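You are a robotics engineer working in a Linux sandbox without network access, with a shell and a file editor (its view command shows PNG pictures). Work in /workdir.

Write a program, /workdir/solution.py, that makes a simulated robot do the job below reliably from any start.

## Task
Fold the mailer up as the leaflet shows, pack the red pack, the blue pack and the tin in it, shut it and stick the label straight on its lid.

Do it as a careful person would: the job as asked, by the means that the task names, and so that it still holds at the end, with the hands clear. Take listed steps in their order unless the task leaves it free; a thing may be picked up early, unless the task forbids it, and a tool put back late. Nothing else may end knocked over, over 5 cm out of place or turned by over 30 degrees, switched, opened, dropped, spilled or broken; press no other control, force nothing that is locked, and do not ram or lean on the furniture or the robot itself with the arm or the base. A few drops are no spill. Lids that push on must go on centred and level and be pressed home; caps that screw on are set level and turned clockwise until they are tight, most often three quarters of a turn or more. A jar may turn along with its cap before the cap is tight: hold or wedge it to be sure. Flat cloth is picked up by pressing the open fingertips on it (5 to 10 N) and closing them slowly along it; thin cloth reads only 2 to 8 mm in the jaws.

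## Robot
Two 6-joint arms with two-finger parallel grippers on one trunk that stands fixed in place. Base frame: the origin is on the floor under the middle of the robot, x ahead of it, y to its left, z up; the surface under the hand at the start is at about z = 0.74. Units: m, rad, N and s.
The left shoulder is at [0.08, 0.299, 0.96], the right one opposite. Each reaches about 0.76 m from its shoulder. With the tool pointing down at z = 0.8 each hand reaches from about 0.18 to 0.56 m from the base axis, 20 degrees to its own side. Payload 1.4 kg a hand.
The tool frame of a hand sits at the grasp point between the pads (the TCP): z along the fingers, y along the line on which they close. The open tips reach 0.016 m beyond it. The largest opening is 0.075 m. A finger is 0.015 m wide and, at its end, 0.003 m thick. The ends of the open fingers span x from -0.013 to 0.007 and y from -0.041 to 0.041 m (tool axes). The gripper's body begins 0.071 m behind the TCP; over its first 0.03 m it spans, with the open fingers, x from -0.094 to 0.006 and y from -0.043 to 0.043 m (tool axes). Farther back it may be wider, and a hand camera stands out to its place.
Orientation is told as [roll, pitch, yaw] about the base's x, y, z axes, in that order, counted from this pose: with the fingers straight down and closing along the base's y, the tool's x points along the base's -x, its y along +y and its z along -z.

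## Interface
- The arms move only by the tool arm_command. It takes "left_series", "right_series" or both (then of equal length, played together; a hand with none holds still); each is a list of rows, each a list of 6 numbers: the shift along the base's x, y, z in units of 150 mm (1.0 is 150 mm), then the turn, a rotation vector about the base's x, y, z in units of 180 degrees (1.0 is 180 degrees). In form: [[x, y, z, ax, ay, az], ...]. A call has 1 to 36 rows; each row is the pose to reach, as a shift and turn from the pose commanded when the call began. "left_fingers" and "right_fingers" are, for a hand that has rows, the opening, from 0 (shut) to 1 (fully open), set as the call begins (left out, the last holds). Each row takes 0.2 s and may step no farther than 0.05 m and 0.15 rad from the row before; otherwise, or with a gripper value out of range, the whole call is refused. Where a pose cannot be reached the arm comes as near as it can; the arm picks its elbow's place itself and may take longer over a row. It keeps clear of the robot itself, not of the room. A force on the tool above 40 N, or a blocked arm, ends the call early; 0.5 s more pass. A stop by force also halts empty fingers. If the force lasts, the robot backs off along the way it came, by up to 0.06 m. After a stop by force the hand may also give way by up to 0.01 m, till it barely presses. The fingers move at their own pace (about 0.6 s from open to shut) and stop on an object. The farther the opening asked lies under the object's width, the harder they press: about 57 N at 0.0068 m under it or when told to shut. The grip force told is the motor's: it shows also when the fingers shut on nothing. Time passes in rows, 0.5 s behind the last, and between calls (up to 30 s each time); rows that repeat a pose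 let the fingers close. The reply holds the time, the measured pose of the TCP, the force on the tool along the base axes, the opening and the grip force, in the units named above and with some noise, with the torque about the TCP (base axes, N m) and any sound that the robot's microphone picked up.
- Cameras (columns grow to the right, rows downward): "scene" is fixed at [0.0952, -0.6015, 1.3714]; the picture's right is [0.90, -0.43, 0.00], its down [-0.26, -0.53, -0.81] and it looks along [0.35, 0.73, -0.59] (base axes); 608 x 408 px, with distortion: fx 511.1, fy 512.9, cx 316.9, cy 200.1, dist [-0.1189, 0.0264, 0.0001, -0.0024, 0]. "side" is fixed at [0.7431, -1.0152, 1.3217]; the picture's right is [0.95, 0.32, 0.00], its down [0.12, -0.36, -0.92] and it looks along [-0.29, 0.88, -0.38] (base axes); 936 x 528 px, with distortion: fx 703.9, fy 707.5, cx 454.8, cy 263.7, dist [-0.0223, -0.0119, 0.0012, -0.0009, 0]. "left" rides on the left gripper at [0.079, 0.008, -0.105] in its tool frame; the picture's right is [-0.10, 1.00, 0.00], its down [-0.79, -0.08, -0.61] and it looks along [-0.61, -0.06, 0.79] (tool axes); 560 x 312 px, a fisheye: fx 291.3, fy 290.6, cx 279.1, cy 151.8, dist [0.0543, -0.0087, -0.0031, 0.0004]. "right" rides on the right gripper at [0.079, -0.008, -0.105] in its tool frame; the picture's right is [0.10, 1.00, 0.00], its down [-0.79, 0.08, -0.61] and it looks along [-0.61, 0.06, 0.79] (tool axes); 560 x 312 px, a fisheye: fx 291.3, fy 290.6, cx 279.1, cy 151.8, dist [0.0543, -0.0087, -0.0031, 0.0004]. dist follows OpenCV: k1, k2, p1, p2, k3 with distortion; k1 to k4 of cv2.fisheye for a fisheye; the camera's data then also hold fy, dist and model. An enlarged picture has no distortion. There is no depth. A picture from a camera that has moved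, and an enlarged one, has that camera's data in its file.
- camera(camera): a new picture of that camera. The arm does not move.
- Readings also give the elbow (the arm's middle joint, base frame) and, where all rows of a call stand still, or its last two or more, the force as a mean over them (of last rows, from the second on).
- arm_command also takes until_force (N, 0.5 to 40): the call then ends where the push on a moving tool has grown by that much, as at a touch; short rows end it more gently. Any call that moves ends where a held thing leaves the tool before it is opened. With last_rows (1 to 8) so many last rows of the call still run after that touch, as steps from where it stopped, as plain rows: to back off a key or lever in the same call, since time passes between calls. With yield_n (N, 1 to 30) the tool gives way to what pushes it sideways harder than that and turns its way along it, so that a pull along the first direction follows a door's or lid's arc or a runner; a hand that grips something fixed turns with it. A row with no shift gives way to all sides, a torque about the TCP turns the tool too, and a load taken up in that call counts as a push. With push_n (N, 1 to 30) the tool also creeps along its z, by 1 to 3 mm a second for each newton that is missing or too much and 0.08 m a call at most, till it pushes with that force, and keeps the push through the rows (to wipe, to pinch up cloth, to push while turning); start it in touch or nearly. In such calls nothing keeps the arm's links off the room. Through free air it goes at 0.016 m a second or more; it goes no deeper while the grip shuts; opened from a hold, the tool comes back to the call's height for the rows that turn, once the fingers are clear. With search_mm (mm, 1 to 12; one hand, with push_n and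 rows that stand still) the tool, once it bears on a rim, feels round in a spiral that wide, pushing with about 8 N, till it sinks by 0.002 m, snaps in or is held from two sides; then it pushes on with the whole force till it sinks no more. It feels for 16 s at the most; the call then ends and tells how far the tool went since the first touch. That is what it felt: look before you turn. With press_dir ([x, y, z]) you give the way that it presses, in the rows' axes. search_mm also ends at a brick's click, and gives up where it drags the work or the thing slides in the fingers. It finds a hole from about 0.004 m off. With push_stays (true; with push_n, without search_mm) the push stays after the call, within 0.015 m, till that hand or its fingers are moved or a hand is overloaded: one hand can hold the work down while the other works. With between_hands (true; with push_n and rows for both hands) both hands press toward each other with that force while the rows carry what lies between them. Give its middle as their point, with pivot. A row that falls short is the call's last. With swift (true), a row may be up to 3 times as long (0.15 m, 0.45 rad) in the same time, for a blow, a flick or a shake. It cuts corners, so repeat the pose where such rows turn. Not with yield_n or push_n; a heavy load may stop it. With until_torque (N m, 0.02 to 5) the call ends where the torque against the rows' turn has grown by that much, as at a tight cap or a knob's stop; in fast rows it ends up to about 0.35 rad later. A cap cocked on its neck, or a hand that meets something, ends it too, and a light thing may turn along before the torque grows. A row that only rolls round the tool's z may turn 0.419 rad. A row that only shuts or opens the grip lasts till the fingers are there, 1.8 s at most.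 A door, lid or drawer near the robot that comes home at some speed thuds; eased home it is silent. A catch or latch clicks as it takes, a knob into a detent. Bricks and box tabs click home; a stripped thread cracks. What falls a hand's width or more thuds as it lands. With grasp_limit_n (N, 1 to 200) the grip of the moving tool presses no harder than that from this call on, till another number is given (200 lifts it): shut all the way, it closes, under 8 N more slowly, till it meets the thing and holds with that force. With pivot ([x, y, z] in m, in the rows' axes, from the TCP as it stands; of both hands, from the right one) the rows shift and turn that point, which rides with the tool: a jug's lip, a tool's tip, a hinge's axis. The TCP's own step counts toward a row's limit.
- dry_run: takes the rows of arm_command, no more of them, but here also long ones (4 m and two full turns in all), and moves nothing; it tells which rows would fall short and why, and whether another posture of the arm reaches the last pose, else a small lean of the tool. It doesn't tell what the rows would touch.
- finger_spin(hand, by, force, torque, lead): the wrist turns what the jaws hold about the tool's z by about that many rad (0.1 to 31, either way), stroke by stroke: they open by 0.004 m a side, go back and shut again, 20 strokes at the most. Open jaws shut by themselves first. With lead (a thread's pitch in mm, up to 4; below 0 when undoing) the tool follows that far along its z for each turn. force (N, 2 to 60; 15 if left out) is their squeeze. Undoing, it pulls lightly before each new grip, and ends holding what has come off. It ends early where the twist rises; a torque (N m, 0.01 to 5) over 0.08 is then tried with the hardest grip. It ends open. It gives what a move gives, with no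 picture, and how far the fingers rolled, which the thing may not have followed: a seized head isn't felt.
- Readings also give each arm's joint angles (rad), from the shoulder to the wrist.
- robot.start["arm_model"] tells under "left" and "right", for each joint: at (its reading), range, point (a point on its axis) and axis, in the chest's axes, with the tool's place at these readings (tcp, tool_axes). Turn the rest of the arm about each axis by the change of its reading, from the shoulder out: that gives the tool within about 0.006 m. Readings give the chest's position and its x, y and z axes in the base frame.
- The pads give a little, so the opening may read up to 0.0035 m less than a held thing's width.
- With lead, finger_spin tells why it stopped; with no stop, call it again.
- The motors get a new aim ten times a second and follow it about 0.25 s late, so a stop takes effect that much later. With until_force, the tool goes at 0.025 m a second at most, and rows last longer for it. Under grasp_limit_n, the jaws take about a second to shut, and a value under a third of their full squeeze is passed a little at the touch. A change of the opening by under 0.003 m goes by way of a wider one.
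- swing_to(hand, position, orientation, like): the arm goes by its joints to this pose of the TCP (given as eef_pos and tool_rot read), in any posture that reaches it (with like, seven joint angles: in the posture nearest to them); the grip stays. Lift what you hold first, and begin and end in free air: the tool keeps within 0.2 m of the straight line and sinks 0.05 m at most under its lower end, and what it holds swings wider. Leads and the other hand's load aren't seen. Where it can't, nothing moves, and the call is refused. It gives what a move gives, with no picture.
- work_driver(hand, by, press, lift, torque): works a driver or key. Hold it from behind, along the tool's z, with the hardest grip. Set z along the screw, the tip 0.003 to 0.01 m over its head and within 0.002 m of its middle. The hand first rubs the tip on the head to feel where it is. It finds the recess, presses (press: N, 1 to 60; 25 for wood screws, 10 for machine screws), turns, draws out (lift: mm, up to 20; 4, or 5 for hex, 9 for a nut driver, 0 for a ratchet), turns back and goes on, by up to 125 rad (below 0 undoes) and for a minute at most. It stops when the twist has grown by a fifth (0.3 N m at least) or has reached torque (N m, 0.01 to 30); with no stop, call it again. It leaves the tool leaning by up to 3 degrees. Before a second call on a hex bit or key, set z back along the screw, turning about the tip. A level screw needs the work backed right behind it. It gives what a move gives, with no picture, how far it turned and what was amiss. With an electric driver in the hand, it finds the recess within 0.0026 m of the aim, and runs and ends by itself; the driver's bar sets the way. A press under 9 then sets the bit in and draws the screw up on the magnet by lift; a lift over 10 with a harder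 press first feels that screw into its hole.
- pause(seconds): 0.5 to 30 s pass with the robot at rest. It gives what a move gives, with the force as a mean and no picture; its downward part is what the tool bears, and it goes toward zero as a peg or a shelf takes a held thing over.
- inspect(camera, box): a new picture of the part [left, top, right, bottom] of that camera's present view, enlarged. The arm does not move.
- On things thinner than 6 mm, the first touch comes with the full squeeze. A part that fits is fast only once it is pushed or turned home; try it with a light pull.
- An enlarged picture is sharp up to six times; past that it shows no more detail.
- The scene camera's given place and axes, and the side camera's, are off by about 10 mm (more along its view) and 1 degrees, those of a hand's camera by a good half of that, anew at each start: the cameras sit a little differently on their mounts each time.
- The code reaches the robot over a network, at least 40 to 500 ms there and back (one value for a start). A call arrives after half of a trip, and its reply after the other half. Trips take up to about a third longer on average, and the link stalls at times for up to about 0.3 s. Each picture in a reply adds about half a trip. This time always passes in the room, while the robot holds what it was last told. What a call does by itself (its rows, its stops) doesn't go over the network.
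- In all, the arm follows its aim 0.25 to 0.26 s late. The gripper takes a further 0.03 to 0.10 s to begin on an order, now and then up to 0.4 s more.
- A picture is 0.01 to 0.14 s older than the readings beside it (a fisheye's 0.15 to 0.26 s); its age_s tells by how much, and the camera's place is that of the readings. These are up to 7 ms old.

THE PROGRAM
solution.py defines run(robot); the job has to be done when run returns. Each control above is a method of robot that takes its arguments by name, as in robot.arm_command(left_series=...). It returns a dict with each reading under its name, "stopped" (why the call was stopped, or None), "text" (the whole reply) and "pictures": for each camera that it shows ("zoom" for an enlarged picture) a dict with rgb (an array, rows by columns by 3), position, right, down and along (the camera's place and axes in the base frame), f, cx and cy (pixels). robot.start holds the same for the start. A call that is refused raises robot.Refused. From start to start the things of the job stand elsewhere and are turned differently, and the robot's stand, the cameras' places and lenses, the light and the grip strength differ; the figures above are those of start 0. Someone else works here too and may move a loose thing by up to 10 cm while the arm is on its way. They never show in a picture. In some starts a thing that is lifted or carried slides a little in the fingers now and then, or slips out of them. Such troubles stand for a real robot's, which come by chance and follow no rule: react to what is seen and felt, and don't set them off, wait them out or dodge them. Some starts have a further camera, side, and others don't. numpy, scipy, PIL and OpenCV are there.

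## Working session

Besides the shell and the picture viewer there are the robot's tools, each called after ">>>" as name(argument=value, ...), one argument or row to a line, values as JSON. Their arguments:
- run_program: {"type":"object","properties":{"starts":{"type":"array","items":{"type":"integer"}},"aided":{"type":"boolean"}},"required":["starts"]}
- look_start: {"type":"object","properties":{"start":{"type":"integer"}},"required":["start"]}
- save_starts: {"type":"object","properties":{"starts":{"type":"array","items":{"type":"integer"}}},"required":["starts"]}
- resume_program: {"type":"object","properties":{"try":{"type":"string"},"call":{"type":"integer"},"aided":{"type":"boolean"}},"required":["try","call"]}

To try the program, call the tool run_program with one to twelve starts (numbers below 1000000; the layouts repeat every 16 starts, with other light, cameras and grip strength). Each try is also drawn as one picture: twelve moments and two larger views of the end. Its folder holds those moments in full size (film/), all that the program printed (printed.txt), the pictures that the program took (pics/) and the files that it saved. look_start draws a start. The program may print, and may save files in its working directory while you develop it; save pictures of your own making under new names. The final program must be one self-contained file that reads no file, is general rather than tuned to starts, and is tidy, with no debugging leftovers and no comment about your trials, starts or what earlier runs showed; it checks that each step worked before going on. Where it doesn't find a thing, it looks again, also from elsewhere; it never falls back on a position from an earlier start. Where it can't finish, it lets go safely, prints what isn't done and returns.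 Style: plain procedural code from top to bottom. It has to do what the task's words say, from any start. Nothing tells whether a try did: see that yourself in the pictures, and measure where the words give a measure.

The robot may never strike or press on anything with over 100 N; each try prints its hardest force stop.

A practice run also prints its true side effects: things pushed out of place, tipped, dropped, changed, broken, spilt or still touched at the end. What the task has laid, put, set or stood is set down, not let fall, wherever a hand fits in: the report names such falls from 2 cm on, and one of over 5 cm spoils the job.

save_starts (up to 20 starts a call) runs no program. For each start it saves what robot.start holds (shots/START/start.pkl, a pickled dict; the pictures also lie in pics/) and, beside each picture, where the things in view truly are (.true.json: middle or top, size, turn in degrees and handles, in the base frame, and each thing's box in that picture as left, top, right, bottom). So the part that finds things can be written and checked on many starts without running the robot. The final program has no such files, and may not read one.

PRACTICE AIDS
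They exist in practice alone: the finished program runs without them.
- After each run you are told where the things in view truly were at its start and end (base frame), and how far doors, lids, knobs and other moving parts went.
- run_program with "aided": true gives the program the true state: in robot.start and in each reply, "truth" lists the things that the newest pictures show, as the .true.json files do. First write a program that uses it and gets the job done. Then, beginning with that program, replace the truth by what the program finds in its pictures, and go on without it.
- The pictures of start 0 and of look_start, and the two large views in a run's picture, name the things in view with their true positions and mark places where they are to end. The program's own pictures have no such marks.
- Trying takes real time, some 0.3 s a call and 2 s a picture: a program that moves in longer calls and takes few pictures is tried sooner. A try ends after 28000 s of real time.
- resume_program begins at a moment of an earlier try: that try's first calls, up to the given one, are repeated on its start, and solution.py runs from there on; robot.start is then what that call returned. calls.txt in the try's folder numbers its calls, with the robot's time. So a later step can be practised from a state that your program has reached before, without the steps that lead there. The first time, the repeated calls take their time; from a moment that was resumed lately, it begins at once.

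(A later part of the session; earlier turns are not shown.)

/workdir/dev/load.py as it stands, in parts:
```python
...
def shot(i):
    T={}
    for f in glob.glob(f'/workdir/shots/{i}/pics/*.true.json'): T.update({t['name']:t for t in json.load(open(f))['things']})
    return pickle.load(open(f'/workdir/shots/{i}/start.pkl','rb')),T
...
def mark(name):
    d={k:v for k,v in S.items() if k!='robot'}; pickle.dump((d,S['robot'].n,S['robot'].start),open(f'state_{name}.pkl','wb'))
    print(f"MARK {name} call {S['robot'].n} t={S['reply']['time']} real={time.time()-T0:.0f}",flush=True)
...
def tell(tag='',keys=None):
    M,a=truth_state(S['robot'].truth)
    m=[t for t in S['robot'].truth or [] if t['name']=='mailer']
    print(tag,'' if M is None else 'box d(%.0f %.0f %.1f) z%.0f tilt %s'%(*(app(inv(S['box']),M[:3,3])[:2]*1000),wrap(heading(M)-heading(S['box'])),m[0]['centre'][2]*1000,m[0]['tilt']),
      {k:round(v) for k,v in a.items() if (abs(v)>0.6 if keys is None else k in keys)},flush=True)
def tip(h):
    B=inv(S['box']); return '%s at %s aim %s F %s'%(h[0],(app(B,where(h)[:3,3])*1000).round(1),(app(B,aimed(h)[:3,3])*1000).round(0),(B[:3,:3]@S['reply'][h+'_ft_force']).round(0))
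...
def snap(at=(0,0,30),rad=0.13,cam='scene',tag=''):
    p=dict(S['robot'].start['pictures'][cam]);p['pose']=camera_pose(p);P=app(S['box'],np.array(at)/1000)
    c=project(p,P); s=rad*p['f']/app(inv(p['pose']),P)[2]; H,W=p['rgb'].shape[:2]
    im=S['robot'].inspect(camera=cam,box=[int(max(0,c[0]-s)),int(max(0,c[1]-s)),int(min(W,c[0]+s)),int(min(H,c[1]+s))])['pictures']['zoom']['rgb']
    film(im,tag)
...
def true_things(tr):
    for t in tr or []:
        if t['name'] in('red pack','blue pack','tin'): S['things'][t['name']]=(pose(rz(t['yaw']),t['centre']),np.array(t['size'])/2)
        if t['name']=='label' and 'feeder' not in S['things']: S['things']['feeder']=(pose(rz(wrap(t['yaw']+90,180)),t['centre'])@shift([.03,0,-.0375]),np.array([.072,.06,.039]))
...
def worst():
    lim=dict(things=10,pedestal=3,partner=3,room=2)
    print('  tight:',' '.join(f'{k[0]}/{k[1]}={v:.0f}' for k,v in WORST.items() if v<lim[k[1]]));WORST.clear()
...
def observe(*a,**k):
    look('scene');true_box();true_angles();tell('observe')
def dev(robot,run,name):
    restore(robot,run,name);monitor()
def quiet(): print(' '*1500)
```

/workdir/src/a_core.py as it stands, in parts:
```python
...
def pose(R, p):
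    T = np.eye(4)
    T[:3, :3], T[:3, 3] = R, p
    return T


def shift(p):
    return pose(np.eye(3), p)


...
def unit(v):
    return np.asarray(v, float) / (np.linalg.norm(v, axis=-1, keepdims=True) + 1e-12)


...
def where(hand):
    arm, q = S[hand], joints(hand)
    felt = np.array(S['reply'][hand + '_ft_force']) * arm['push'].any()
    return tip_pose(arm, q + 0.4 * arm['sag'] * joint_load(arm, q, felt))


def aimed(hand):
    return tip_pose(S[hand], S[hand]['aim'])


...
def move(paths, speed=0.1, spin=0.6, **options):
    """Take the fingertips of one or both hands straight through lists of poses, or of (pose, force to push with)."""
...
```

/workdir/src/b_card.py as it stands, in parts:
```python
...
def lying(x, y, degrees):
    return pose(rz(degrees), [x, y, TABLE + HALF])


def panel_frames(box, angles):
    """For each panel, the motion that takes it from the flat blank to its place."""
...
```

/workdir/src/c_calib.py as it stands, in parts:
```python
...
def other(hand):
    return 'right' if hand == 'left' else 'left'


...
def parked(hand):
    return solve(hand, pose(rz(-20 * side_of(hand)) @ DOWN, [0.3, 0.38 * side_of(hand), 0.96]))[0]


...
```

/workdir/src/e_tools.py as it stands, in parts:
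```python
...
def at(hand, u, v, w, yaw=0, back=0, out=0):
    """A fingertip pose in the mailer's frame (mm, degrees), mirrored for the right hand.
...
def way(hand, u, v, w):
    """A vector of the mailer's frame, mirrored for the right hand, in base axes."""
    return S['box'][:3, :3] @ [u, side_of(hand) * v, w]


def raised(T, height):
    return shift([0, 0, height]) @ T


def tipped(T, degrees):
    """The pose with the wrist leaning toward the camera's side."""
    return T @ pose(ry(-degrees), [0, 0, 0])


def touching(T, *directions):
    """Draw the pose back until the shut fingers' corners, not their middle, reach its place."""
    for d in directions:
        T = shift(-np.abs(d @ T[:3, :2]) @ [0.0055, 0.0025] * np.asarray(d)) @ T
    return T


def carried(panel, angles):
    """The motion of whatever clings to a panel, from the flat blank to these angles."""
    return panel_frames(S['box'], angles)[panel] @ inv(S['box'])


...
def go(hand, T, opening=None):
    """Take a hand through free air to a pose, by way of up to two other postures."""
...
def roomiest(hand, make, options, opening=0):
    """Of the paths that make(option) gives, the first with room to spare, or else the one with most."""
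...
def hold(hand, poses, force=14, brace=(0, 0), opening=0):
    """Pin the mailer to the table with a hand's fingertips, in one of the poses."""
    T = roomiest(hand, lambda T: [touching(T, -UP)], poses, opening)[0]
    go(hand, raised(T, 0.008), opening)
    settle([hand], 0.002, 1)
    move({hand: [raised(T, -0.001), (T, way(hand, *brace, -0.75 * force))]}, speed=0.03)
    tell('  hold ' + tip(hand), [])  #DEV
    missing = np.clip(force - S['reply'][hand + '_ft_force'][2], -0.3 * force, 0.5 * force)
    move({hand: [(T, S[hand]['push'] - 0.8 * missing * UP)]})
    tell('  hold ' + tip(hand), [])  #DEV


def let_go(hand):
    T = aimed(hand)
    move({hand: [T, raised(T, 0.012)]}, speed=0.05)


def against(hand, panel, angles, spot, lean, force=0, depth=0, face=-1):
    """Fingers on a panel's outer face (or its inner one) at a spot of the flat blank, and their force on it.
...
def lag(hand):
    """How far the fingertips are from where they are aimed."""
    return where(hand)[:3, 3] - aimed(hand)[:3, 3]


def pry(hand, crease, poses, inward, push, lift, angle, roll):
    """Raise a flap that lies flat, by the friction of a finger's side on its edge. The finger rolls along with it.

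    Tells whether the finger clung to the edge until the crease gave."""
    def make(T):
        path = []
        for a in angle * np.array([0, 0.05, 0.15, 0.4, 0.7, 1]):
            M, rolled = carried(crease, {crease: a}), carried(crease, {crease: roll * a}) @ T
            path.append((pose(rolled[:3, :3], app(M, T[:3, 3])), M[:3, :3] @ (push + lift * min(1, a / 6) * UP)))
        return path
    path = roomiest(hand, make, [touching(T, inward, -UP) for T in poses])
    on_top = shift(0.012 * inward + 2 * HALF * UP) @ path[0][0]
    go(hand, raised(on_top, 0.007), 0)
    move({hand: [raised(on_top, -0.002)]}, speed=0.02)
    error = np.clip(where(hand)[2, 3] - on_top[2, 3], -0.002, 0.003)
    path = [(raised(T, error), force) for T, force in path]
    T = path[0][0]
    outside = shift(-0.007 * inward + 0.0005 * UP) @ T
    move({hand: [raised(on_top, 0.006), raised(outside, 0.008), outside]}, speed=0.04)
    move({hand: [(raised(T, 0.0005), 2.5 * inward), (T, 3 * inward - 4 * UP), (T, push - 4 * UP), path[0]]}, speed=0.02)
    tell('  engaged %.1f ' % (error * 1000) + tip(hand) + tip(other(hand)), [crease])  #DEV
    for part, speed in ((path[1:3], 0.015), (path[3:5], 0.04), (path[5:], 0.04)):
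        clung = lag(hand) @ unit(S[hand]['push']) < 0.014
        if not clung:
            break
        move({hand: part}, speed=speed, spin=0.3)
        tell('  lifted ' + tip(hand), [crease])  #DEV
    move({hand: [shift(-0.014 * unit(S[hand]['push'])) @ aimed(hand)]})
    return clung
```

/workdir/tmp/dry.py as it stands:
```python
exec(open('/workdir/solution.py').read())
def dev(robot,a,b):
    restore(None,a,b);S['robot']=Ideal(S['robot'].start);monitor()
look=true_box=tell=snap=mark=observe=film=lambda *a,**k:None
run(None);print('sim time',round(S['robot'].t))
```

```bash
cd /workdir; python3 - <<'E'
s=open('src/e_tools.py').read()
s=s[:s.index("def pry(")]
s+='''def pry(hand, panel, poses, inward, push, bends):
    """Lift a panel that lies flat through a list of bends, by the friction of a finger's side on its edge."""
    def make(T):
        motions = [carried(panel, bend) for bend in bends]
        return [(T, push - UP)] + [(M @ T, M[:3, :3] @ (push + 0.5 * UP)) for M in motions]
    path = roomiest(hand, make, [touching(T, inward, -UP) for T in poses])
    on_top = shift(0.012 * inward + 2 * HALF * UP) @ path[0][0]
    go(hand, raised(on_top, 0.007), 0)
    move({hand: [raised(on_top, -0.002)]}, speed=0.02)
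    error = np.clip(where(hand)[2, 3] - on_top[2, 3], -0.002, 0.003)
    path = [(raised(T, error), force) for T, force in path]
    T = path[0][0]
    outside = shift(-0.007 * inward + 0.0005 * UP) @ T
    move({hand: [raised(on_top, 0.006), raised(outside, 0.008), outside]}, speed=0.04)
    move({hand: [(T, 2.5 * inward), (T, 3 * inward - 5 * UP), (T, push - 5 * UP), path[0]]}, speed=0.02)
    tell('  engaged %.1f ' % (error * 1000) + tip(hand) + tip(other(hand)))  #DEV
    for i, step in enumerate(path[1:]):
        if lag(hand) @ unit(S[hand]['push']) > 0.018:
            break
        move({hand: [step]}, speed=0.07 if i else 0.02, spin=0.35)
        tell('  lifted ' + tip(hand))  #DEV
    move({hand: [shift(-0.016 * unit(S[hand]['push'])) @ aimed(hand)]})
'''
s=s.replace("""    tell('  hold ' + tip(hand), [])  #DEV
    missing""","    missing")
open('src/e_tools.py','w').write(s)
E
cat > src/f_fold.py <<'E'
# ---------------------------------------------------------------- folding the tray

def lift_by_wing(bends):
    pry('left', 'wing L', [tipped(at('left', 209.5, 103.5, -1.5, -70), lean) for lean in (20, 30, 40, 50)],
        way('left', -0.94, -0.34, 0), way('left', -8, -3.5, 0), bends)


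def break_front():
    """The front wall is too short a lever for its stiff crease, so it is held and the rest of the blank is lifted."""
    step('break front')  #DEV
    hold('right', [at('right', -70, 15, 1.5, -90, back, 30) for back in (-10, 0)], 20, (2, 1))
    lift_by_wing([dict(front=a, back=b, lid=b / 2) for a, b in ((2, 1), (15, 8), (35, 6), (55, 2))])
    go('left', parked('left'))
    tell('  released')  #DEV
    let_go('right')
    S['angles']['front'] = 22


def break_back():
    step('break back')  #DEV
    hold('right', [at('right', 20, -15, 1.5, 0, back, 20) for back in (-20, -30)], 18, (2, -1))
    lift_by_wing([dict(back=a, lid=b) for a, b in ((3, 2), (15, 10), (35, 8), (55, 4))])
    S['angles']['back'] = 18


def raise_back():
    step('back fold')  #DEV

    def make(back):
        def under(angle, v, force):
            return against('left', 'tuck', {'back': angle}, (240, v), (0, back * (1 - angle / 130), 45), force)
        return ([under(2, 110, 0), under(2, 62, 0)] + [under(a, 62, 0.7) for a in (15, 35, 60, 85)]
                + [under(35, 62, 0), under(35, 125, 0)])
    path = roomiest('left', make, (-20, -30, -40, -50))
    go('left', path[0][0])
    tell('  released')  #DEV
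    move({'left': path[1:-2]}, speed=0.15)
    tell('  folded ' + tip('left'))  #DEV
    move({'left': path[-2:]}, speed=0.15)
    S['angles']['back'] = 45


def raise_front():
    step('front fold')  #DEV
    hold('right', [at('right', 35, 40, 1.5, 0, back, 30) for back in (-15, -25)], 14)

    def make(back):
        def edge(angle, u, force, depth):
            return against('left', 'front', {'front': angle}, (u, 45), (-90, back, 25), force, depth)
        return ([edge(20, -126, 0, 12), edge(20, -114, 0, 12)] + [edge(a, -112, 2.3, 12) for a in (30, 50, 70)]
                + [edge(a, -102, 2.3, 0) for a in (90, 115, 142)] + [edge(a, -106, 0, 0) for a in (115, 90, 65)])
    path = roomiest('left', make, (-25, -15, -5, 3))
    go('left', path[0][0])
    move({'left': path[1:-3]}, wait=15)
    tell('  folded ' + tip('left'))  #DEV
    move({'left': path[-3:]})
    S['angles']['front'] = 87


def slide(hand, goal):
    step('slide')  #DEV
    hold(hand, [at(hand, 0, 0, 1.5, 0, back) for back in (-20, -30)], 14, opening=0.075)
    motion = goal @ inv(S['box'])
    grip, T = inv(where(hand)) @ S['box'], motion @ aimed(hand)
    drag = S[hand]['push'] + 6 * unit(T[:3, 3] - aimed(hand)[:3, 3])
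    move({hand: [(aimed(hand), drag), (T, drag)]}, speed=0.06, spin=0.4)
    for _ in range(3):
        tell('  slid ' + tip(hand))  #DEV
        if np.linalg.norm(lag(hand)) < 0.008:
            break
        move({hand: [(T, S[hand]['push'] - lag(hand) * [200, 200, 0])]})
    S['box'] = where(hand) @ grip
    move({hand: [(where(hand), -3 * UP)]})
    let_go(hand)
E
cat > solution.py <<'E'
exec(open('/workdir/dev/load.py').read())
def run(robot):
    dev(robot,'007_start12','cal');true_things(shot(12)[1].values());S['angles']={}
    try:
        observe();break_front();observe();mark('bf');break_back();raise_back();mark('back');let_go('right');observe()
        slide('right',lying(.40,.065,12));observe();mark('slid')
        raise_front();observe();snap();mark('front')
    except Trouble as e: print('TROUBLE',e);snap()
    worst();quiet()
E
python3 tmp/dry.py | grep -v '^ *$'
```

```text
Traceback (most recent call last):
  File "/workdir/tmp/dry.py", line 5, in <module>
    run(None);print('sim time',round(S['robot'].t))
    ~~~^^^^^^
  File "<string>", line 5, in run
  File "/workdir/src/f_fold.py", line 13, in break_front
    go('left', parked('left'))
    ~~^^^^^^^^^^^^^^^^^^^^^^^^
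  File "/workdir/src/e_tools.py", line 53, in go
    goal, room = solve(hand, T)
                 ~~~~~^^^^^^^^^
  File "/workdir/src/a_core.py", line 161, in solve
    q, miss = solve_chain(arm, inv(arm['base']) @ np.asarray(goal) @ inv(arm['tip']),
                               ~~~~~~~~~~~~~~~~~^~~~~~~~~~~~~~~~~~
ValueError: matmul: Input operand 1 has a mismatch in its core dimension 0, with gufunc signature (n?,k),(k,m?)->(n?,m?) (size 6 is different from 4)
```

>>> resume_program(
  try="007_start12",
  call=52,
  aided=true,
)

```text
start 12: the program crashed; ended at 120 s after 14 calls; force stops 0; side effects: mailer front is still touched; picture: runs/035_start12/film.png
truly, at the start (base frame, m): mailer middle [0.352, 0.043, 0.741], turned -74.0 degrees; red pack middle [0.355, 0.411, 0.751], turned -101.0 degrees; mailer inside top [0.356, 0.044, 0.743], turned -74.0 degrees; blue pack middle [0.44, 0.308, 0.751], turned 23.0 degrees; tin middle [0.558, 0.309, 0.75], turned 139.0 degrees; label middle [0.511, -0.24, 0.815], turned -55.0 degrees; mailer right front ear middle [0.304, -0.093, 0.741], turned to -0.0 degrees (shut 90.0, open 0.0); mailer front wall middle [0.27, 0.02, 0.741], turned to 0.0 degrees (shut 90.0, open 0.0); mailer right outer wall middle [0.387, -0.077, 0.741], turned to -0.0 degrees (shut 90.0, open 0.0); mailer right wall top middle [0.396, -0.108, 0.741], turned to 0.0 degrees (shut 90.0, open 0.0); mailer right inner wall middle [0.404, -0.139, 0.741], turned to 0.0 degrees (shut 90.0, open 0.0); mailer left inner wall middle [0.3, 0.225, 0.741], turned to 0.0 degrees (shut 90.0, open 0.0); mailer left wall top middle [0.309, 0.194, 0.741], turned to 0.0 degrees (shut 90.0, open 0.0); mailer left front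 ear middle [0.239, 0.133, 0.741], turned to -0.0 degrees (shut 90.0, open 0.0); mailer left outer wall middle [0.318, 0.163, 0.741], turned to -0.0 degrees (shut 90.0, open 0.0); mailer right back ear middle [0.465, -0.046, 0.741], turned to 0.0 degrees (shut 90.0, open 0.0)
truly, at the end (base frame, m): mailer middle [0.352, 0.043, 0.742], turned -74.0 degrees; red pack middle [0.355, 0.411, 0.751], turned -101.0 degrees; mailer inside top [0.356, 0.044, 0.743], turned -74.0 degrees; blue pack middle [0.446, 0.364, 0.751], turned 26.0 degrees; tin middle [0.558, 0.309, 0.75], turned 139.0 degrees; label middle [0.511, -0.24, 0.815], turned -55.0 degrees; mailer front wall middle [0.27, 0.02, 0.741], turned to 0.0 degrees (shut 90.0, open 0.0); mailer left lid wing middle [0.487, 0.191, 0.742], turned to 0.5 degrees (shut 90.0, open 0.0); mailer right front ear middle [0.303, -0.093, 0.742], turned to 0.0 degrees (shut 90.0, open 0.0); mailer tuck flap middle [0.592, 0.112, 0.743], turned to 0.0 degrees (shut 90.0, open 0.0); mailer right outer wall middle [0.386, -0.077, 0.742], turned to 0.0 degrees (shut 90.0, open 0.0); mailer lid middle [0.515, 0.089, 0.742], turned to 0.6 degrees (shut 90.0, open 0.0); mailer left back ear middle [0.401, 0.179, 0.742], turned to -0.0 degrees (shut 90.0, open 0.0); mailer left front ear middle [0.239, 0.133, 0.742], turned to 0.0 degrees (shut 90.0, open 0.0); mailer right wall top middle [0.395, -0.108, 0.742], turned to -0.0 degrees (shut 90.0, open 0.0); mailer back wall middle [0.435, 0.066, 0.742], turned to -0.0 degrees (shut 90.0, open 0.0)
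truly, parts that move: mailer right front ear turns from 90 (shut) to 0 (open) degrees: -0 at the start, -0 to -0 on the way, 0 at the end; mailer front wall turns from 90 (shut) to 0 (open) degrees: 0 at the start, 0 to 0.4 on the way, 0 at the end; mailer right outer wall turns from 90 (shut) to 0 (open) degrees: -0 at the start, -0 to -0 on the way, 0 at the end; mailer right wall top turns from 90 (shut) to 0 (open) degrees: 0 at the start, 0 to 0 on the way, -0 at the end; mailer right inner wall turns from 90 (shut) to 0 (open) degrees: 0 at the start, 0 to 0 on the way, -0 at the end; mailer left inner wall turns from 90 (shut) to 0 (open) degrees: 0 at the start, 0 to 0 on the way, 0 at the end; mailer left wall top turns from 90 (shut) to 0 (open) degrees: 0 at the start, 0 to 0 on the way, -0 at the end; mailer left front ear turns from 90 (shut) to 0 (open) degrees: -0 at the start, -0 to -0 on the way, 0 at the end
observe box d(-2 3 0.6) z741 tilt 0 {}
  hold r at [-69.6 -16.3   5.2] aim [-70. -15.   5.] F [-2. -1. 19.] box d(-2 3 0.7) z741 tilt 0 {}
  engaged 0.6 l at [210.9 102.1   1.8] aim [212. 104.   1.] F [7. 6. 4.]r at [-69.8 -16.3   5.1] aim [-70. -15.   5.] F [-3. -1. 19.] box d(-2 3 0.6) z742 tilt 0 {}
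  lifted l at [211.2 102.    2. ] aim [212. 104.   5.] F [8. 5. 0.] box d(-2 3 0.6) z742 tilt 0 {}
  lifted l at [210.3 101.4  23. ] aim [209. 104.  29.] F [10.  3. -1.] box d(-2 3 0.6) z742 tilt 0 {'back': 4, 'lid': 4}
  lifted l at [208.7 102.5  16.7] aim [210. 104.  22.] F [5. 6. 1.] box d(-2 3 0.6) z742 tilt 0 {'back': 3, 'lid': 5, 'wing L': 1}
  lifted l at [209.8 102.2   3.4] aim [212. 104.   8.] F [4. 5. 1.] box d(-2 3 0.6) z742 tilt 0 {'lid': 1, 'wing L': 1}
Traceback (most recent call last):
  File "solution.py", line 5, in run
    observe();break_front();observe();mark('bf');break_back();raise_back();mark('back');let_go('right');observe()
              ~~~~~~~~~~~^^
  File "/workdir/src/f_fold.py", line 13, in break_front
    go('left', parked('left'))
    ~~^^^^^^^^^^^^^^^^^^^^^^^^
  File "/workdir/src/e_tools.py", line 53, in go
    goal, room = solve(hand, T)
                 ~~~~~^^^^^^^^^
  File "/workdir/src/a_core.py", line 161, in solve
    q, miss = solve_chain(arm, inv(arm['base']) @ np.asarray(goal) @ inv(arm['tip']),
                               ~~~~~~~~~~~~~~~~~^~~~~~~~~~~~~~~~~~
ValueError: matmul: Input operand 1 has a mismatch in its core dimension 0, with gufunc signature (n?,k),(k,m?)->(n?,m?) (size 6 is different from 4)
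```

```bash
cd /workdir; ./last
```

```text
/workdir/runs/035_start12/ 00:35
observe box d(-2 3 0.6) z741 tilt 0 {}
  hold r at [-69.6 -16.3   5.2] aim [-70. -15.   5.] F [-2. -1. 19.] box d(-2 3 0.7) z741 tilt 0 {}
  engaged 0.6 l at [210.9 102.1   1.8] aim [212. 104.   1.] F [7. 6. 4.]r at [-69.8 -16.3   5.1] aim [-70. -15.   5.] F [-3. -1. 19.] box d(-2 3 0.6) z742 tilt 0 {}
  lifted l at [211.2 102.    2. ] aim [212. 104.   5.] F [8. 5. 0.] box d(-2 3 0.6) z742 tilt 0 {}
  lifted l at [210.3 101.4  23. ] aim [209. 104.  29.] F [10.  3. -1.] box d(-2 3 0.6) z742 tilt 0 {'back': 4, 'lid': 4}
  lifted l at [208.7 102.5  16.7] aim [210. 104.  22.] F [5. 6. 1.] box d(-2 3 0.6) z742 tilt 0 {'back': 3, 'lid': 5, 'wing L': 1}
  lifted l at [209.8 102.2   3.4] aim [212. 104.   8.] F [4. 5. 1.] box d(-2 3 0.6) z742 tilt 0 {'lid': 1, 'wing L': 1}
Traceback (most recent call last):
  File "solution.py", line 5, in run
    observe();break_front();observe();mark('bf');break_back();raise_back();mark('back');let_go('right');observe()
              ~~~~~~~~~~~^^
  File "/workdir/src/f_fold.py", line 13, in break_front
    go('left', parked('left'))
    ~~^^^^^^^^^^^^^^^^^^^^^^^^
  File "/workdir/src/e_tools.py", line 53, in go
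    goal, room = solve(hand, T)
                 ~~~~~^^^^^^^^^
  File "/workdir/src/a_core.py", line 161, in solve
    q, miss = solve_chain(arm, inv(arm['base']) @ np.asarray(goal) @ inv(arm['tip']),
                               ~~~~~~~~~~~~~~~~~^~~~~~~~~~~~~~~~~~
ValueError: matmul: Input operand 1 has a mismatch in its core dimension 0, with gufunc signature (n?,k),(k,m?)->(n?,m?) (size 6 is different from 4)
```

```bash
cd /workdir; python3 - <<'E'
s=open('src/e_tools.py').read()
s=s.replace('''def carried(panel, angles):
    """The motion of whatever clings to a panel, from the flat blank to these angles."""
    return panel_frames(S['box'], angles)[panel] @ inv(S['box'])''','''def carried(panel, angles, pinned):
    """The motion of whatever clings to a panel, from the flat blank to these angles, while another is pinned."""
    frames = panel_frames(S['box'], angles)
    return S['box'] @ inv(frames[pinned]) @ frames[panel] @ inv(S['box'])''')
s=s.replace("inward, push, bends):","inward, push, bends, pinned='floor'):").replace("carried(panel, bend)","carried(panel, bend, pinned)")
open('src/e_tools.py','w').write(s)
s=open('src/f_fold.py').read()
s=s.replace("def lift_by_wing(bends)","def lift_by_wing(pinned, bends)").replace("0), bends)","0), bends, pinned)")
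s=s.replace("lift_by_wing([dict(front","lift_by_wing('front', [dict(front").replace("lift_by_wing([dict(back","lift_by_wing('floor', [dict(back")
s=s.replace("    go('left', parked('left'))\n","")
open('src/f_fold.py','w').write(s)
E
python3 tmp/dry.py | grep -v '^ *$'
```

```text
  tight: break back/things=9
sim time 92
```

>>> resume_program(
  try="007_start12",
  call=52,
  aided=true,
)

```text
start 12: the program ran to its end; ended at 194 s after 47 calls; force stops 0; side effects: mailer is still touched; picture: runs/036_start12/film.png
truly, at the start (base frame, m): mailer middle [0.352, 0.043, 0.741], turned -74.0 degrees; red pack middle [0.355, 0.411, 0.751], turned -101.0 degrees; mailer inside top [0.356, 0.044, 0.743], turned -74.0 degrees; blue pack middle [0.44, 0.308, 0.751], turned 23.0 degrees; tin middle [0.558, 0.309, 0.75], turned 139.0 degrees; label middle [0.511, -0.24, 0.815], turned -55.0 degrees; mailer right front ear middle [0.304, -0.093, 0.741], turned to -0.0 degrees (shut 90.0, open 0.0); mailer front wall middle [0.27, 0.02, 0.741], turned to 0.0 degrees (shut 90.0, open 0.0); mailer right outer wall middle [0.387, -0.077, 0.741], turned to -0.0 degrees (shut 90.0, open 0.0); mailer right wall top middle [0.396, -0.108, 0.741], turned to 0.0 degrees (shut 90.0, open 0.0); mailer right inner wall middle [0.404, -0.139, 0.741], turned to 0.0 degrees (shut 90.0, open 0.0); mailer left inner wall middle [0.3, 0.225, 0.741], turned to 0.0 degrees (shut 90.0, open 0.0); mailer left wall top middle [0.309, 0.194, 0.741], turned to 0.0 degrees (shut 90.0, open 0.0); mailer left front ear middle [0.239, 0.133, 0.741], turned to -0.0 degrees (shut 90.0, open 0.0); mailer left outer wall middle [0.318, 0.163, 0.741], turned to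 -0.0 degrees (shut 90.0, open 0.0); mailer right back ear middle [0.465, -0.046, 0.741], turned to 0.0 degrees (shut 90.0, open 0.0)
truly, at the end (base frame, m): mailer middle [0.392, 0.064, 0.741], turned -76.0 degrees; red pack middle [0.355, 0.411, 0.751], turned -101.0 degrees; mailer inside top [0.396, 0.065, 0.743], turned -76.0 degrees; blue pack middle [0.446, 0.364, 0.751], turned 26.0 degrees; tin middle [0.558, 0.309, 0.75], turned 139.0 degrees; label middle [0.511, -0.24, 0.815], turned -55.0 degrees; mailer back wall middle [0.475, 0.086, 0.746], turned to 8.7 degrees (shut 90.0, open 0.0); mailer front wall middle [0.309, 0.043, 0.742], turned to -0.0 degrees (shut 90.0, open 0.0); mailer right outer wall middle [0.423, -0.057, 0.742], turned to 0.0 degrees (shut 90.0, open 0.0); mailer left front ear middle [0.281, 0.157, 0.742], turned to 0.0 degrees (shut 90.0, open 0.0); mailer right back ear middle [0.502, -0.028, 0.746], turned to -0.0 degrees (shut 90.0, open 0.0); mailer right wall top middle [0.431, -0.088, 0.742], turned to -0.0 degrees (shut 90.0, open 0.0); mailer left outer wall middle [0.361, 0.185, 0.742], turned to 0.0 degrees (shut 90.0, open 0.0); mailer lid middle [0.543, 0.103, 0.785], turned to 31.0 degrees (shut 90.0, open 0.0); mailer right front ear middle [0.34, -0.07, 0.742], turned to 0.0 degrees (shut 90.0, open 0.0); mailer right lid wing middle [0.57, 0.001, 0.786], turned to 0.0 degrees (shut 90.0, open 0.0)
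truly, parts that move: mailer right front ear turns from 90 (shut) to 0 (open) degrees: -0 at the start, -0 to -0 on the way, 0 at the end; mailer front wall turns from 90 (shut) to 0 (open) degrees: 0 at the start, 0 to 4.6 on the way, -0 at the end; mailer right outer wall turns from 90 (shut) to 0 (open) degrees: -0 at the start, -0 to 0.6 on the way, 0 at the end; mailer right wall top turns from 90 (shut) to 0 (open) degrees: 0 at the start, 0 to 0 on the way, -0 at the end; mailer right inner wall turns from 90 (shut) to 0 (open) degrees: 0 at the start, 0 to 0 on the way, -0 at the end; mailer left inner wall turns from 90 (shut) to 0 (open) degrees: 0 at the start, 0 to 0 on the way, 0 at the end; mailer left wall top turns from 90 (shut) to 0 (open) degrees: 0 at the start, 0 to 0 on the way, -0 at the end; mailer left front ear turns from 90 (shut) to 0 (open) degrees: -0 at the start, -0 to -0 on the way, 0 at the end
x d(-2 3 0.3) z741 tilt 0 {'back': 29, 'lid': 71, 'tuck': 3, 'wing L': 1}
MARK back call 81 t=159.2 real=77
observe box d(-2 3 0.6) z741 tilt 0 {'back': 10, 'lid': 34, 'tuck': 1, 'wing L': 1}
  hold r at [-0.4  0.4  4.1] aim [-0. -0.  3.] F [ 0.  1. 15.] box d(-2 3 0.6) z741 tilt 0 {}
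  slid r at [37.2  5.8  2.8] aim [49. 12.  3.] F [-7. -2. 13.] box d(30 12 -0.3) z741 tilt 0 {'back': 9, 'tuck': 1, 'wing L': 1}
  slid r at [52.4  7.4  3.7] aim [49. 12.  3.] F [-4. -1.  9.] box d(41 14 -1.0) z741 tilt 0 {'back': 9, 'lid': 31, 'tuck': 1, 'wing L': 1}
observe box d(-2 4 0.6) z742 tilt 0 {'back': 9, 'lid': 31, 'tuck': 1, 'wing L': 1}
MARK slid call 91 t=173.9 real=91
  hold r at [ 35.4 -39.4   3.8] aim [ 35. -40.   4.] F [ 1. -1. 13.] box d(-2 4 0.2) z741 tilt 0 {}
  folded l at [-19.1  49.6  28.6] aim [-23.  45.  31.] F [-1.  0.  1.] box d(-2 4 0.6) z741 tilt 0 {'back': 9, 'lid': 31}
observe box d(-2 4 0.6) z741 tilt 0 {'back': 9, 'lid': 31}
MARK front call 99 t=192.8 real=116
  tight:
```

```bash
cd /workdir; ./last
```

```text
/workdir/runs/036_start12/ 00:38
observe box d(-2 3 0.6) z741 tilt 0 {}
  hold r at [-71.4 -18.2   4.7] aim [-70. -15.   5.] F [-4. -0. 19.] box d(-2 3 0.7) z741 tilt 0 {}
  engaged 0.4 l at [211.6 102.    1.4] aim [212. 104.   1.] F [8. 5. 2.]r at [-71.  -18.4   4.8] aim [-70. -15.   5.] F [-3. -1. 19.] box d(-2 3 0.6) z742 tilt 0 {}
  lifted l at [211.5 101.7   7.1] aim [212. 104.  14.] F [10.  5. -2.] box d(-2 3 0.6) z742 tilt 0 {'back': 1, 'lid': 1}
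  lifted l at [188.1 101.4  88.7] aim [193. 104.  97.] F [8. 4. 1.] box d(-2 3 0.6) z746 tilt 5 {'front': 5, 'back': 15, 'lid': 15, 'wing L': 8}
  lifted l at [108.5  85.2 128.3] aim [150. 104. 171.] F [ 1. -1.  0.] box d(-2 3 0.7) z741 tilt 0 {'back': 5, 'lid': -1}
  released box d(-2 3 0.7) z741 tilt 0 {'back': 5}
observe box d(-2 3 0.6) z743 tilt 1 {'back': 5}
MARK bf call 66 t=122.0 real=35
  hold r at [20.2 16.   3.8] aim [20. 15.  4.] F [-3. -2. 18.] box d(-2 3 0.6) z741 tilt 0 {}
  engaged 1.1 l at [212.8 101.9   2. ] aim [212. 104.   2.] F [6. 5. 4.]r at [20.1 15.9  3.9] aim [20. 15.  4.] F [-4. -1. 18.] box d(-2 3 0.6) z741 tilt 0 {'back': 4, 'lid': -2, 'tuck': 1}
  lifted l at [213.3 101.7   8.1] aim [211. 104.  14.] F [ 8.  5. -0.] box d(-2 3 0.6) z741 tilt 0 {'back': 6, 'lid': -1, 'tuck': 1, 'wing L': -1}
  lifted l at [202.9 101.9  56.3] aim [200. 104.  58.] F [7. 3. 1.] box d(-2 3 0.3) z741 tilt 0 {'back': 18, 'lid': 8, 'tuck': 1}
  lifted l at [173.3 101.9 101.9] aim [174. 104. 102.] F [9. 4. 3.] box d(-2 3 0.3) z741 tilt 0 {'back': 28, 'lid': 21, 'tuck': 1, 'wing L': 8}
  lifted l at [122.6 102.2 112.5] aim [139. 104. 133.] F [3. 4. 4.] box d(-2 3 0.3) z741 tilt 0 {'back': 15, 'lid': 70, 'tuck': 1, 'wing L': 13}
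  released box d(-2 3 0.3) z741 tilt 0 {'back': 7, 'lid': 29, 'tuck': 1, 'wing L': 1}
  folded l at [ 84.   64.3 179.2] aim [ 80.  62. 182.] F [ 2. -0. -0.] box d(-2 3 0.3) z741 tilt 0 {'back': 29, 'lid': 71, 'tuck': 3, 'wing L': 1}
MARK back call 81 t=159.2 real=77
observe box d(-2 3 0.6) z741 tilt 0 {'back': 10, 'lid': 34, 'tuck': 1, 'wing L': 1}
  hold r at [-0.4  0.4  4.1] aim [-0. -0.  3.] F [ 0.  1. 15.] box d(-2 3 0.6) z741 tilt 0 {}
  slid r at [37.2  5.8  2.8] aim [49. 12.  3.] F [-7. -2. 13.] box d(30 12 -0.3) z741 tilt 0 {'back': 9, 'tuck': 1, 'wing L': 1}
  slid r at [52.4  7.4  3.7] aim [49. 12.  3.] F [-4. -1.  9.] box d(41 14 -1.0) z741 tilt 0 {'back': 9, 'lid': 31, 'tuck': 1, 'wing L': 1}
observe box d(-2 4 0.6) z742 tilt 0 {'back': 9, 'lid': 31, 'tuck': 1, 'wing L': 1}
MARK slid call 91 t=173.9 real=91
  hold r at [ 35.4 -39.4   3.8] aim [ 35. -40.   4.] F [ 1. -1. 13.] box d(-2 4 0.2) z741 tilt 0 {}
  folded l at [-19.1  49.6  28.6] aim [-23.  45.  31.] F [-1.  0.  1.] box d(-2 4 0.6) z741 tilt 0 {'back': 9, 'lid': 31}
observe box d(-2 4 0.6) z741 tilt 0 {'back': 9, 'lid': 31}
MARK front call 99 t=192.8 real=116
  tight: 
```

```bash
cd /workdir; python3 - <<'E'
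s=open('src/f_fold.py').read()
s=s[:s.index("def lift_by_wing")]+'''def break_front():
    step('break front')  #DEV
    hold('right', [at('right', 38, 12, 1.5, 0, back, 42) for back in (-5, -15)], 20, (-4, 0))
    pry('left', 'front', [at('left', -113.8, 22, -1.5, -90, -5, out) for out in (25, 33, 40)],
        way('left', 1, 0, 0), way('left', 16, -3, 0), [dict(front=a) for a in (4, 14, 25, 38)])
    S['angles']['front'] = 14


def break_back():
    step('break back')  #DEV
    hold('right', [at('right', 20, -15, 1.5, 0, back, 20) for back in (-20, -30)], 18, (2, -1))
    pry('left', 'wing L', [tipped(at('left', 209.5, 103.5, -1.5, -70), lean) for lean in (20, 30, 40, 50)],
        way('left', -0.94, -0.34, 0), way('left', -6.2, -2.5, 0), [dict(back=a, lid=b) for a, b in ((3, 2), (15, 8), (28, 8))])
    S['angles']['back'] = 10


'''+s[s.index("def raise_back"):]
s=s.replace("""    hold('right', [at('right', 35, 40, 1.5, 0, back, 30) for back in (-15, -25)], 14)
""","").replace("edge(20, -126, 0, 12), edge(20, -114, 0, 12)","edge(12, -126, 0, 12), edge(12, -114, 0, 12)")
open('src/f_fold.py','w').write(s)
E
cat > solution.py <<'E'
exec(open('/workdir/dev/load.py').read())
def run(robot):
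    dev(robot,'007_start12','cal');true_things(shot(12)[1].values());S['angles']={}
    try:
        observe();break_back();raise_back();mark('back');let_go('right');observe()
        slide('right',lying(.41,.06,12));observe();mark('slid')
        break_front();raise_front();observe();snap();mark('front')
    except Trouble as e: print('TROUBLE',e);snap()
    worst();quiet()
E
python3 tmp/dry.py | grep -v '^ *$'
```

```text
  tight: front fold/pedestal=3
sim time 77
```

>>> resume_program(
  try="007_start12",
  call=52,
  aided=true,
)

```text
start 12: the program ran to its end; ended at 177 s after 41 calls; force stops 0; side effects: mailer is still touched; picture: runs/037_start12/film.png
truly, at the start (base frame, m): mailer middle [0.352, 0.043, 0.741], turned -74.0 degrees; red pack middle [0.355, 0.411, 0.751], turned -101.0 degrees; mailer inside top [0.356, 0.044, 0.743], turned -74.0 degrees; blue pack middle [0.44, 0.308, 0.751], turned 23.0 degrees; tin middle [0.558, 0.309, 0.75], turned 139.0 degrees; label middle [0.511, -0.24, 0.815], turned -55.0 degrees; mailer right front ear middle [0.304, -0.093, 0.741], turned to -0.0 degrees (shut 90.0, open 0.0); mailer front wall middle [0.27, 0.02, 0.741], turned to 0.0 degrees (shut 90.0, open 0.0); mailer right outer wall middle [0.387, -0.077, 0.741], turned to -0.0 degrees (shut 90.0, open 0.0); mailer right wall top middle [0.396, -0.108, 0.741], turned to 0.0 degrees (shut 90.0, open 0.0); mailer right inner wall middle [0.404, -0.139, 0.741], turned to 0.0 degrees (shut 90.0, open 0.0); mailer left inner wall middle [0.3, 0.225, 0.741], turned to 0.0 degrees (shut 90.0, open 0.0); mailer left wall top middle [0.309, 0.194, 0.741], turned to 0.0 degrees (shut 90.0, open 0.0); mailer left front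 ear middle [0.239, 0.133, 0.741], turned to -0.0 degrees (shut 90.0, open 0.0); mailer left outer wall middle [0.318, 0.163, 0.741], turned to -0.0 degrees (shut 90.0, open 0.0); mailer right back ear middle [0.465, -0.046, 0.741], turned to 0.0 degrees (shut 90.0, open 0.0)
truly, at the end (base frame, m): mailer middle [0.419, 0.067, 0.741], turned -84.0 degrees; red pack middle [0.355, 0.411, 0.751], turned -101.0 degrees; mailer inside top [0.423, 0.067, 0.743], turned -84.0 degrees; blue pack middle [0.446, 0.364, 0.751], turned 26.0 degrees; tin middle [0.558, 0.309, 0.75], turned 139.0 degrees; label middle [0.511, -0.24, 0.815], turned -55.0 degrees; mailer back wall middle [0.501, 0.076, 0.754], turned to 24.7 degrees (shut 90.0, open 0.0); mailer front wall middle [0.334, 0.057, 0.741], turned to -0.0 degrees (shut 90.0, open 0.0); mailer left front ear middle [0.323, 0.174, 0.742], turned to 0.3 degrees (shut 90.0, open 0.0); mailer right back ear middle [0.513, -0.041, 0.753], turned to 0.0 degrees (shut 90.0, open 0.0); mailer right outer wall middle [0.433, -0.058, 0.742], turned to 0.9 degrees (shut 90.0, open 0.0); mailer lid middle [0.574, 0.083, 0.794], turned to 6.7 degrees (shut 90.0, open 0.0); mailer right wall top middle [0.436, -0.09, 0.742], turned to -0.1 degrees (shut 90.0, open 0.0); mailer left back ear middle [0.487, 0.192, 0.753], turned to 0.0 degrees (shut 90.0, open 0.0); mailer right front ear middle [0.348, -0.059, 0.742], turned to 0.1 degrees (shut 90.0, open 0.0); mailer left outer wall middle [0.405, 0.191, 0.742], turned to 0.5 degrees (shut 90.0, open 0.0)
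truly, parts that move: mailer right front ear turns from 90 (shut) to 0 (open) degrees: -0 at the start, -0 to 0.1 on the way, 0.1 at the end; mailer front wall turns from 90 (shut) to 0 (open) degrees: 0 at the start, 0 to 0.7 on the way, -0 at the end; mailer right outer wall turns from 90 (shut) to 0 (open) degrees: -0 at the start, -0 to 0.9 on the way, 0.9 at the end; mailer right wall top turns from 90 (shut) to 0 (open) degrees: 0 at the start, -0.1 to 0 on the way, -0.1 at the end; mailer right inner wall turns from 90 (shut) to 0 (open) degrees: 0 at the start, 0 to 0 on the way, 0 at the end; mailer left inner wall turns from 90 (shut) to 0 (open) degrees: 0 at the start, 0 to 0 on the way, 0 at the end; mailer left wall top turns from 90 (shut) to 0 (open) degrees: 0 at the start, -0.2 to 0 on the way, -0.2 at the end; mailer left front ear turns from 90 (shut) to 0 (open) degrees: -0 at the start, -0 to 0.3 on the way, 0.3 at the end
 6.  3.] F [-7. -1. 12.] box d(37 7 -0.4) z741 tilt 0 {'back': 24, 'lid': 7}
  slid r at [57.  -0.5  3.2] aim [58.  6.  3.] F [-8. -2. 10.] box d(47 9 -0.7) z741 tilt 0 {'back': 23, 'lid': 6}
observe box d(-2 4 0.6) z741 tilt 0 {'back': 23, 'lid': 6}
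MARK slid call 78 t=144.1 real=65
  hold r at [36.2 -9.   2.6] aim [ 38. -12.   3.] F [ 3. -1. 19.] box d(-2 4 0.6) z741 tilt 0 {}
  engaged 0.7 l at [-96.5  34.7   2.5] aim [-116.   22.    2.] F [-11.   3.  -0.]r at [ 45.6 -11.5   2.3] aim [ 38. -12.   3.] F [ 4. -1. 16.] box d(14 6 -5.1) z741 tilt 0 {'front': 1, 'back': 25, 'lid': 7, 'outer R': 1}
  lifted l at [-25.5   4.7  37.7] aim [-116.   22.    6.] F [ 1. -0. -1.] box d(17 6 -6.4) z741 tilt 0 {'back': 25, 'lid': 7, 'outer R': 1}
  folded l at [-19.4  51.   28.3] aim [-23.  45.  31.] F [-1.  0.  1.] box d(17 6 -6.7) z741 tilt 0 {'back': 25, 'lid': 7, 'outer R': 1}
observe box d(-2 4 0.6) z741 tilt 0 {'back': 25, 'lid': 7, 'outer R': 1}
MARK front call 93 t=175.6 real=110
  tight:
```

```bash
cd /workdir; ./last 16
```

```text
/workdir/runs/037_start12/ 00:41
observe box d(-2 3 0.6) z741 tilt 0 {}
  hold r at [18.4 14.3  3.8] aim [20. 15.  4.] F [-3. -3. 19.] box d(-2 3 0.7) z741 tilt 0 {}
  engaged 0.5 l at [212.4 102.2   1.6] aim [212. 104.   1.] F [8. 3. 1.]r at [18.  14.7  4. ] aim [20. 15.  4.] F [-3. -2. 19.] box d(-2 3 0.7) z741 tilt 0 {}
  lifted l at [211.4 102.4   6.5] aim [211. 104.  12.] F [ 7.  3. -0.] box d(-2 3 0.7) z741 tilt 0 {'back': 1, 'lid': 1}
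  lifted l at [203.7 102.7  48.4] aim [202. 104.  54.] F [8. 3. 0.] box d(-2 3 0.7) z741 tilt 0 {'back': 10, 'lid': 10, 'wing L': 2}
  lifted l at [186.8 102.9  82.5] aim [186. 104.  85.] F [7. 3. 1.] box d(-2 3 0.7) z741 tilt 0 {'back': 21, 'lid': 15, 'wing L': 6}
  released box d(-2 3 0.7) z741 tilt 0 {'back': 4}
  folded l at [ 99.8  73.7 169.2] aim [ 80.  62. 182.] F [ 7.  1. -2.] box d(-1 3 -0.8) z741 tilt 0 {'back': 62, 'lid': 24, 'tuck': 3}
MARK back call 68 t=129.8 real=50
observe box d(-2 3 0.6) z741 tilt 0 {'back': 27, 'lid': 8, 'tuck': 1}
  hold r at [-2.3 -0.5  4.1] aim [-0. -0.  3.] F [ 1.  0. 15.] box d(-2 3 0.6) z741 tilt 0 {}
  slid r at [46.  -1.2  3. ] aim [58.  6.  3.] F [-7. -1. 12.] box d(37 7 -0.4) z741 tilt 0 {'back': 24, 'lid': 7}
  slid r at [57.  -0.5  3.2] aim [58.  6.  3.] F [-8. -2. 10.] box d(47 9 -0.7) z741 tilt 0 {'back': 23, 'lid': 6}
observe box d(-2 4 0.6) z741 tilt 0 {'back': 23, 'lid': 6}
MARK slid call 78 t=144.1 real=65
  hold r at [36.2 -9.   2.6] aim [ 38. -12.   3.] F [ 3. -1. 19.] box d(-2 4 0.6) z741 tilt 0 {}
```

```bash
cd /workdir; python3 - <<'E'
s=open('src/f_fold.py').read()
s=s[:s.index("def break_front")]+'''def lift_tuck(crease, pinned, angles):
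    """With a finger under the tuck flap, swing all that lies beyond a crease through a list of angles."""
    def make(back):
        path = []
        for angle, v, force in angles:
            M = carried('tuck', {crease: angle}, pinned)
            T = against('left', 'floor', {}, (240, v), (0, back * (1 - angle / 130), 45))[0]
            path.append((pose(T[:3, :3], app(M, T[:3, 3] - 0.008 * UP * (angle > 0))), force * M[:3, 2]))
        return path
    return roomiest('left', make, (-20, -30, -40, -50))


def break_front():
    """The front wall is too short a lever for its stiff crease, so it is held and the rest of the blank is lifted."""
    step('break front')  #DEV
    hold('right', [at('right', -70, 0, 1.5, -90, back, 30) for back in (-10, 0)], 20, (2, 1))
    pry('left', 'wing L', [tipped(at('left', 209.5, 103.5, -1.5, -70), lean) for lean in (20, 30, 40, 50)],
        way('left', -0.94, -0.34, 0), way('left', -7.5, -3, 0),
        [dict(front=a, back=b, lid=c) for a, b, c in ((1, 2, 1), (3, 11, 10), (3, 25, 15))], 'front')
    S['angles']['back'] = 6
    path = lift_tuck('front', 'front', [(0, 110, 0), (0, 62, 0)] + [(a, 62, 1) for a in (10, 25, 40, 58)]
                     + [(25, 62, 0), (3, 62, 0)])
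    go('left', path[0][0])
    tell('  released')  #DEV
    for p in path[1:]:
        move({'left': [p]}, speed=0.15)
        tell('  lift ' + tip('left'))  #DEV
    let_go('right')
    S['angles']['front'] = 22


def raise_back():
    step('back fold')  #DEV
    hold('right', [at('right', -15, 30, 1.5, 0, back, 20) for back in (-25, -15)], 16)
    path = lift_tuck('back', 'floor', [(a, 62, 0.7) for a in (15, 35, 60, 85)] + [(35, 62, 0), (35, 125, 0)])
    for p in path:
        move({'left': [p]}, speed=0.15)
        tell('  lift ' + tip('left'))  #DEV
    S['angles']['back'] = 45


'''+s[s.index("def raise_front"):]
s=s.replace("""    step('front fold')  #DEV
""","""    step('front fold')  #DEV
    hold('right', [at('right', 35, 40, 1.5, 0, back, 30) for back in (-15, -25)], 14)
""").replace("edge(12, -126, 0, 12), edge(12, -114, 0, 12)","edge(18, -126, 0, 12), edge(18, -114, 0, 12)")
open('src/f_fold.py','w').write(s)
E
cat > solution.py <<'E'
exec(open('/workdir/dev/load.py').read())
def run(robot):
    dev(robot,'007_start12','cal');true_things(shot(12)[1].values());S['angles']={}
    try:
        observe();break_front();raise_back();mark('back');let_go('right');observe()
        slide('right',lying(.41,.06,12));observe();mark('slid')
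        raise_front();observe();snap();mark('front')
    except Trouble as e: print('TROUBLE',e);snap()
    worst();quiet()
E
python3 tmp/dry.py | grep -v '^ *$'; sed -i "s/def quiet(): print(' '\*1500)/def quiet(): print(' '*1500+'.')/" dev/load.py; sed -i "s/grep -v '^ \*\$'/grep -v '^ *.\\\\?\$'/" last; cat last
```

```text
  tight: 
sim time 84
#!/bin/bash
d=$(ls -d /workdir/runs/*/ | tail -1); echo $d $(date +%H:%M); cut -c1-${2:-220} $d/printed.txt | grep -v '^ *.\?$' | head -${1:-70}
```

>>> resume_program(
  try="007_start12",
  call=52,
  aided=true,
)

```text
start 12: the program ran to its end; ended at 189 s after 49 calls; force stops 0; side effects: mailer is still touched; picture: runs/038_start12/film.png
truly, at the start (base frame, m): mailer middle [0.352, 0.043, 0.741], turned -74.0 degrees; red pack middle [0.355, 0.411, 0.751], turned -101.0 degrees; mailer inside top [0.356, 0.044, 0.743], turned -74.0 degrees; blue pack middle [0.44, 0.308, 0.751], turned 23.0 degrees; tin middle [0.558, 0.309, 0.75], turned 139.0 degrees; label middle [0.511, -0.24, 0.815], turned -55.0 degrees; mailer right front ear middle [0.304, -0.093, 0.741], turned to -0.0 degrees (shut 90.0, open 0.0); mailer front wall middle [0.27, 0.02, 0.741], turned to 0.0 degrees (shut 90.0, open 0.0); mailer right outer wall middle [0.387, -0.077, 0.741], turned to -0.0 degrees (shut 90.0, open 0.0); mailer right wall top middle [0.396, -0.108, 0.741], turned to 0.0 degrees (shut 90.0, open 0.0); mailer right inner wall middle [0.404, -0.139, 0.741], turned to 0.0 degrees (shut 90.0, open 0.0); mailer left inner wall middle [0.3, 0.225, 0.741], turned to 0.0 degrees (shut 90.0, open 0.0); mailer left wall top middle [0.309, 0.194, 0.741], turned to 0.0 degrees (shut 90.0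, open 0.0); mailer left front ear middle [0.239, 0.133, 0.741], turned to -0.0 degrees (shut 90.0, open 0.0); mailer left outer wall middle [0.318, 0.163, 0.741], turned to -0.0 degrees (shut 90.0, open 0.0); mailer right back ear middle [0.465, -0.046, 0.741], turned to 0.0 degrees (shut 90.0, open 0.0)
truly, at the end (base frame, m): mailer middle [0.436, 0.07, 0.741], turned -95.0 degrees; red pack middle [0.355, 0.411, 0.751], turned -101.0 degrees; mailer inside top [0.44, 0.07, 0.743], turned -95.0 degrees; blue pack middle [0.446, 0.364, 0.751], turned 26.0 degrees; tin middle [0.558, 0.309, 0.75], turned 139.0 degrees; label middle [0.511, -0.24, 0.815], turned -55.0 degrees; mailer front wall middle [0.352, 0.078, 0.75], turned to 16.4 degrees (shut 90.0, open 0.0); mailer back wall middle [0.519, 0.063, 0.751], turned to 20.0 degrees (shut 90.0, open 0.0); mailer right outer wall middle [0.424, -0.054, 0.742], turned to 0.4 degrees (shut 90.0, open 0.0); mailer right back ear middle [0.507, -0.054, 0.751], turned to 0.0 degrees (shut 90.0, open 0.0); mailer right wall top middle [0.421, -0.086, 0.742], turned to -0.0 degrees (shut 90.0, open 0.0); mailer left front ear middle [0.364, 0.195, 0.749], turned to 0.1 degrees (shut 90.0, open 0.0); mailer right front ear middle [0.342, -0.039, 0.749], turned to 0.1 degrees (shut 90.0, open 0.0); mailer lid middle [0.59, 0.056, 0.794], turned to 16.8 degrees (shut 90.0, open 0.0); mailer right lid wing middle [0.581, -0.049, 0.795], turned to 0.0 degrees (shut 90.0, open 0.0); mailer right inner wall middle [0.418, -0.118, 0.742], turned to -0.0 degrees (shut 90.0, open 0.0)
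truly, parts that move: mailer right front ear turns from 90 (shut) to 0 (open) degrees: -0 at the start, -0 to 0.1 on the way, 0.1 at the end; mailer front wall turns from 90 (shut) to 0 (open) degrees: 0 at the start, 0 to 40.5 on the way, 16.4 at the end; mailer right outer wall turns from 90 (shut) to 0 (open) degrees: -0 at the start, -0 to 2.2 on the way, 0.4 at the end; mailer right wall top turns from 90 (shut) to 0 (open) degrees: 0 at the start, 0 to 0 on the way, -0 at the end; mailer right inner wall turns from 90 (shut) to 0 (open) degrees: 0 at the start, 0 to 0 on the way, -0 at the end; mailer left inner wall turns from 90 (shut) to 0 (open) degrees: 0 at the start, 0 to 0 on the way, 0 at the end; mailer left wall top turns from 90 (shut) to 0 (open) degrees: 0 at the start, 0 to 0 on the way, -0 at the end; mailer left front ear turns from 90 (shut) to 0 (open) degrees: -0 at the start, -0 to 0.1 on the way, 0.1 at the end
 z741 tilt 0 {'front': 12, 'back': 23, 'tuck': 1, 'outer R': 1}
MARK back call 82 t=153.7 real=65
observe box d(-2 3 0.6) z741 tilt 0 {'front': 12, 'back': 23, 'tuck': 1, 'outer R': 1}
  hold r at [0.4 0.  4. ] aim [-0. -0.  3.] F [-0. -1. 14.] box d(-2 3 0.9) z741 tilt 0 {}
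  slid r at [44.4  3.1  3.4] aim [54. 10.  3.] F [-6. -2. 11.] box d(33 9 0.9) z741 tilt 0 {'front': 13, 'back': 20, 'lid': 17}
  slid r at [58.3  5.8  3.7] aim [54. 10.  3.] F [-6. -3.  9.] box d(44 12 0.6) z741 tilt 0 {'front': 13, 'back': 20, 'lid': 17}
observe box d(-2 4 0.6) z741 tilt 0 {'front': 13, 'back': 20, 'lid': 17}
MARK slid call 92 t=168.2 real=81
  hold r at [ 34.5 -39.6   4. ] aim [ 35. -40.   4.] F [ 0. -0. 15.] box d(-2 4 0.7) z741 tilt 0 {}
  folded l at [-61.5  77.6   9.1] aim [-23.  45.  31.] F [-7.  4.  3.] box d(36 7 -17.3) z741 tilt 0 {'front': 16, 'back': 20, 'lid': 17}
observe box d(-3 3 0.6) z741 tilt 0 {'front': 16, 'back': 20, 'lid': 17}
MARK front call 101 t=187.8 real=103
  tight: 
                                                                                                                                                                                                                                                                                                                                                                                                                                                                                                                                                                                                                                                                                                                                                                                                                                                                                                                                                                                                                                                                                                                                                                                                                                                                                                                                                                                                                                                                                                                                                            .
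```

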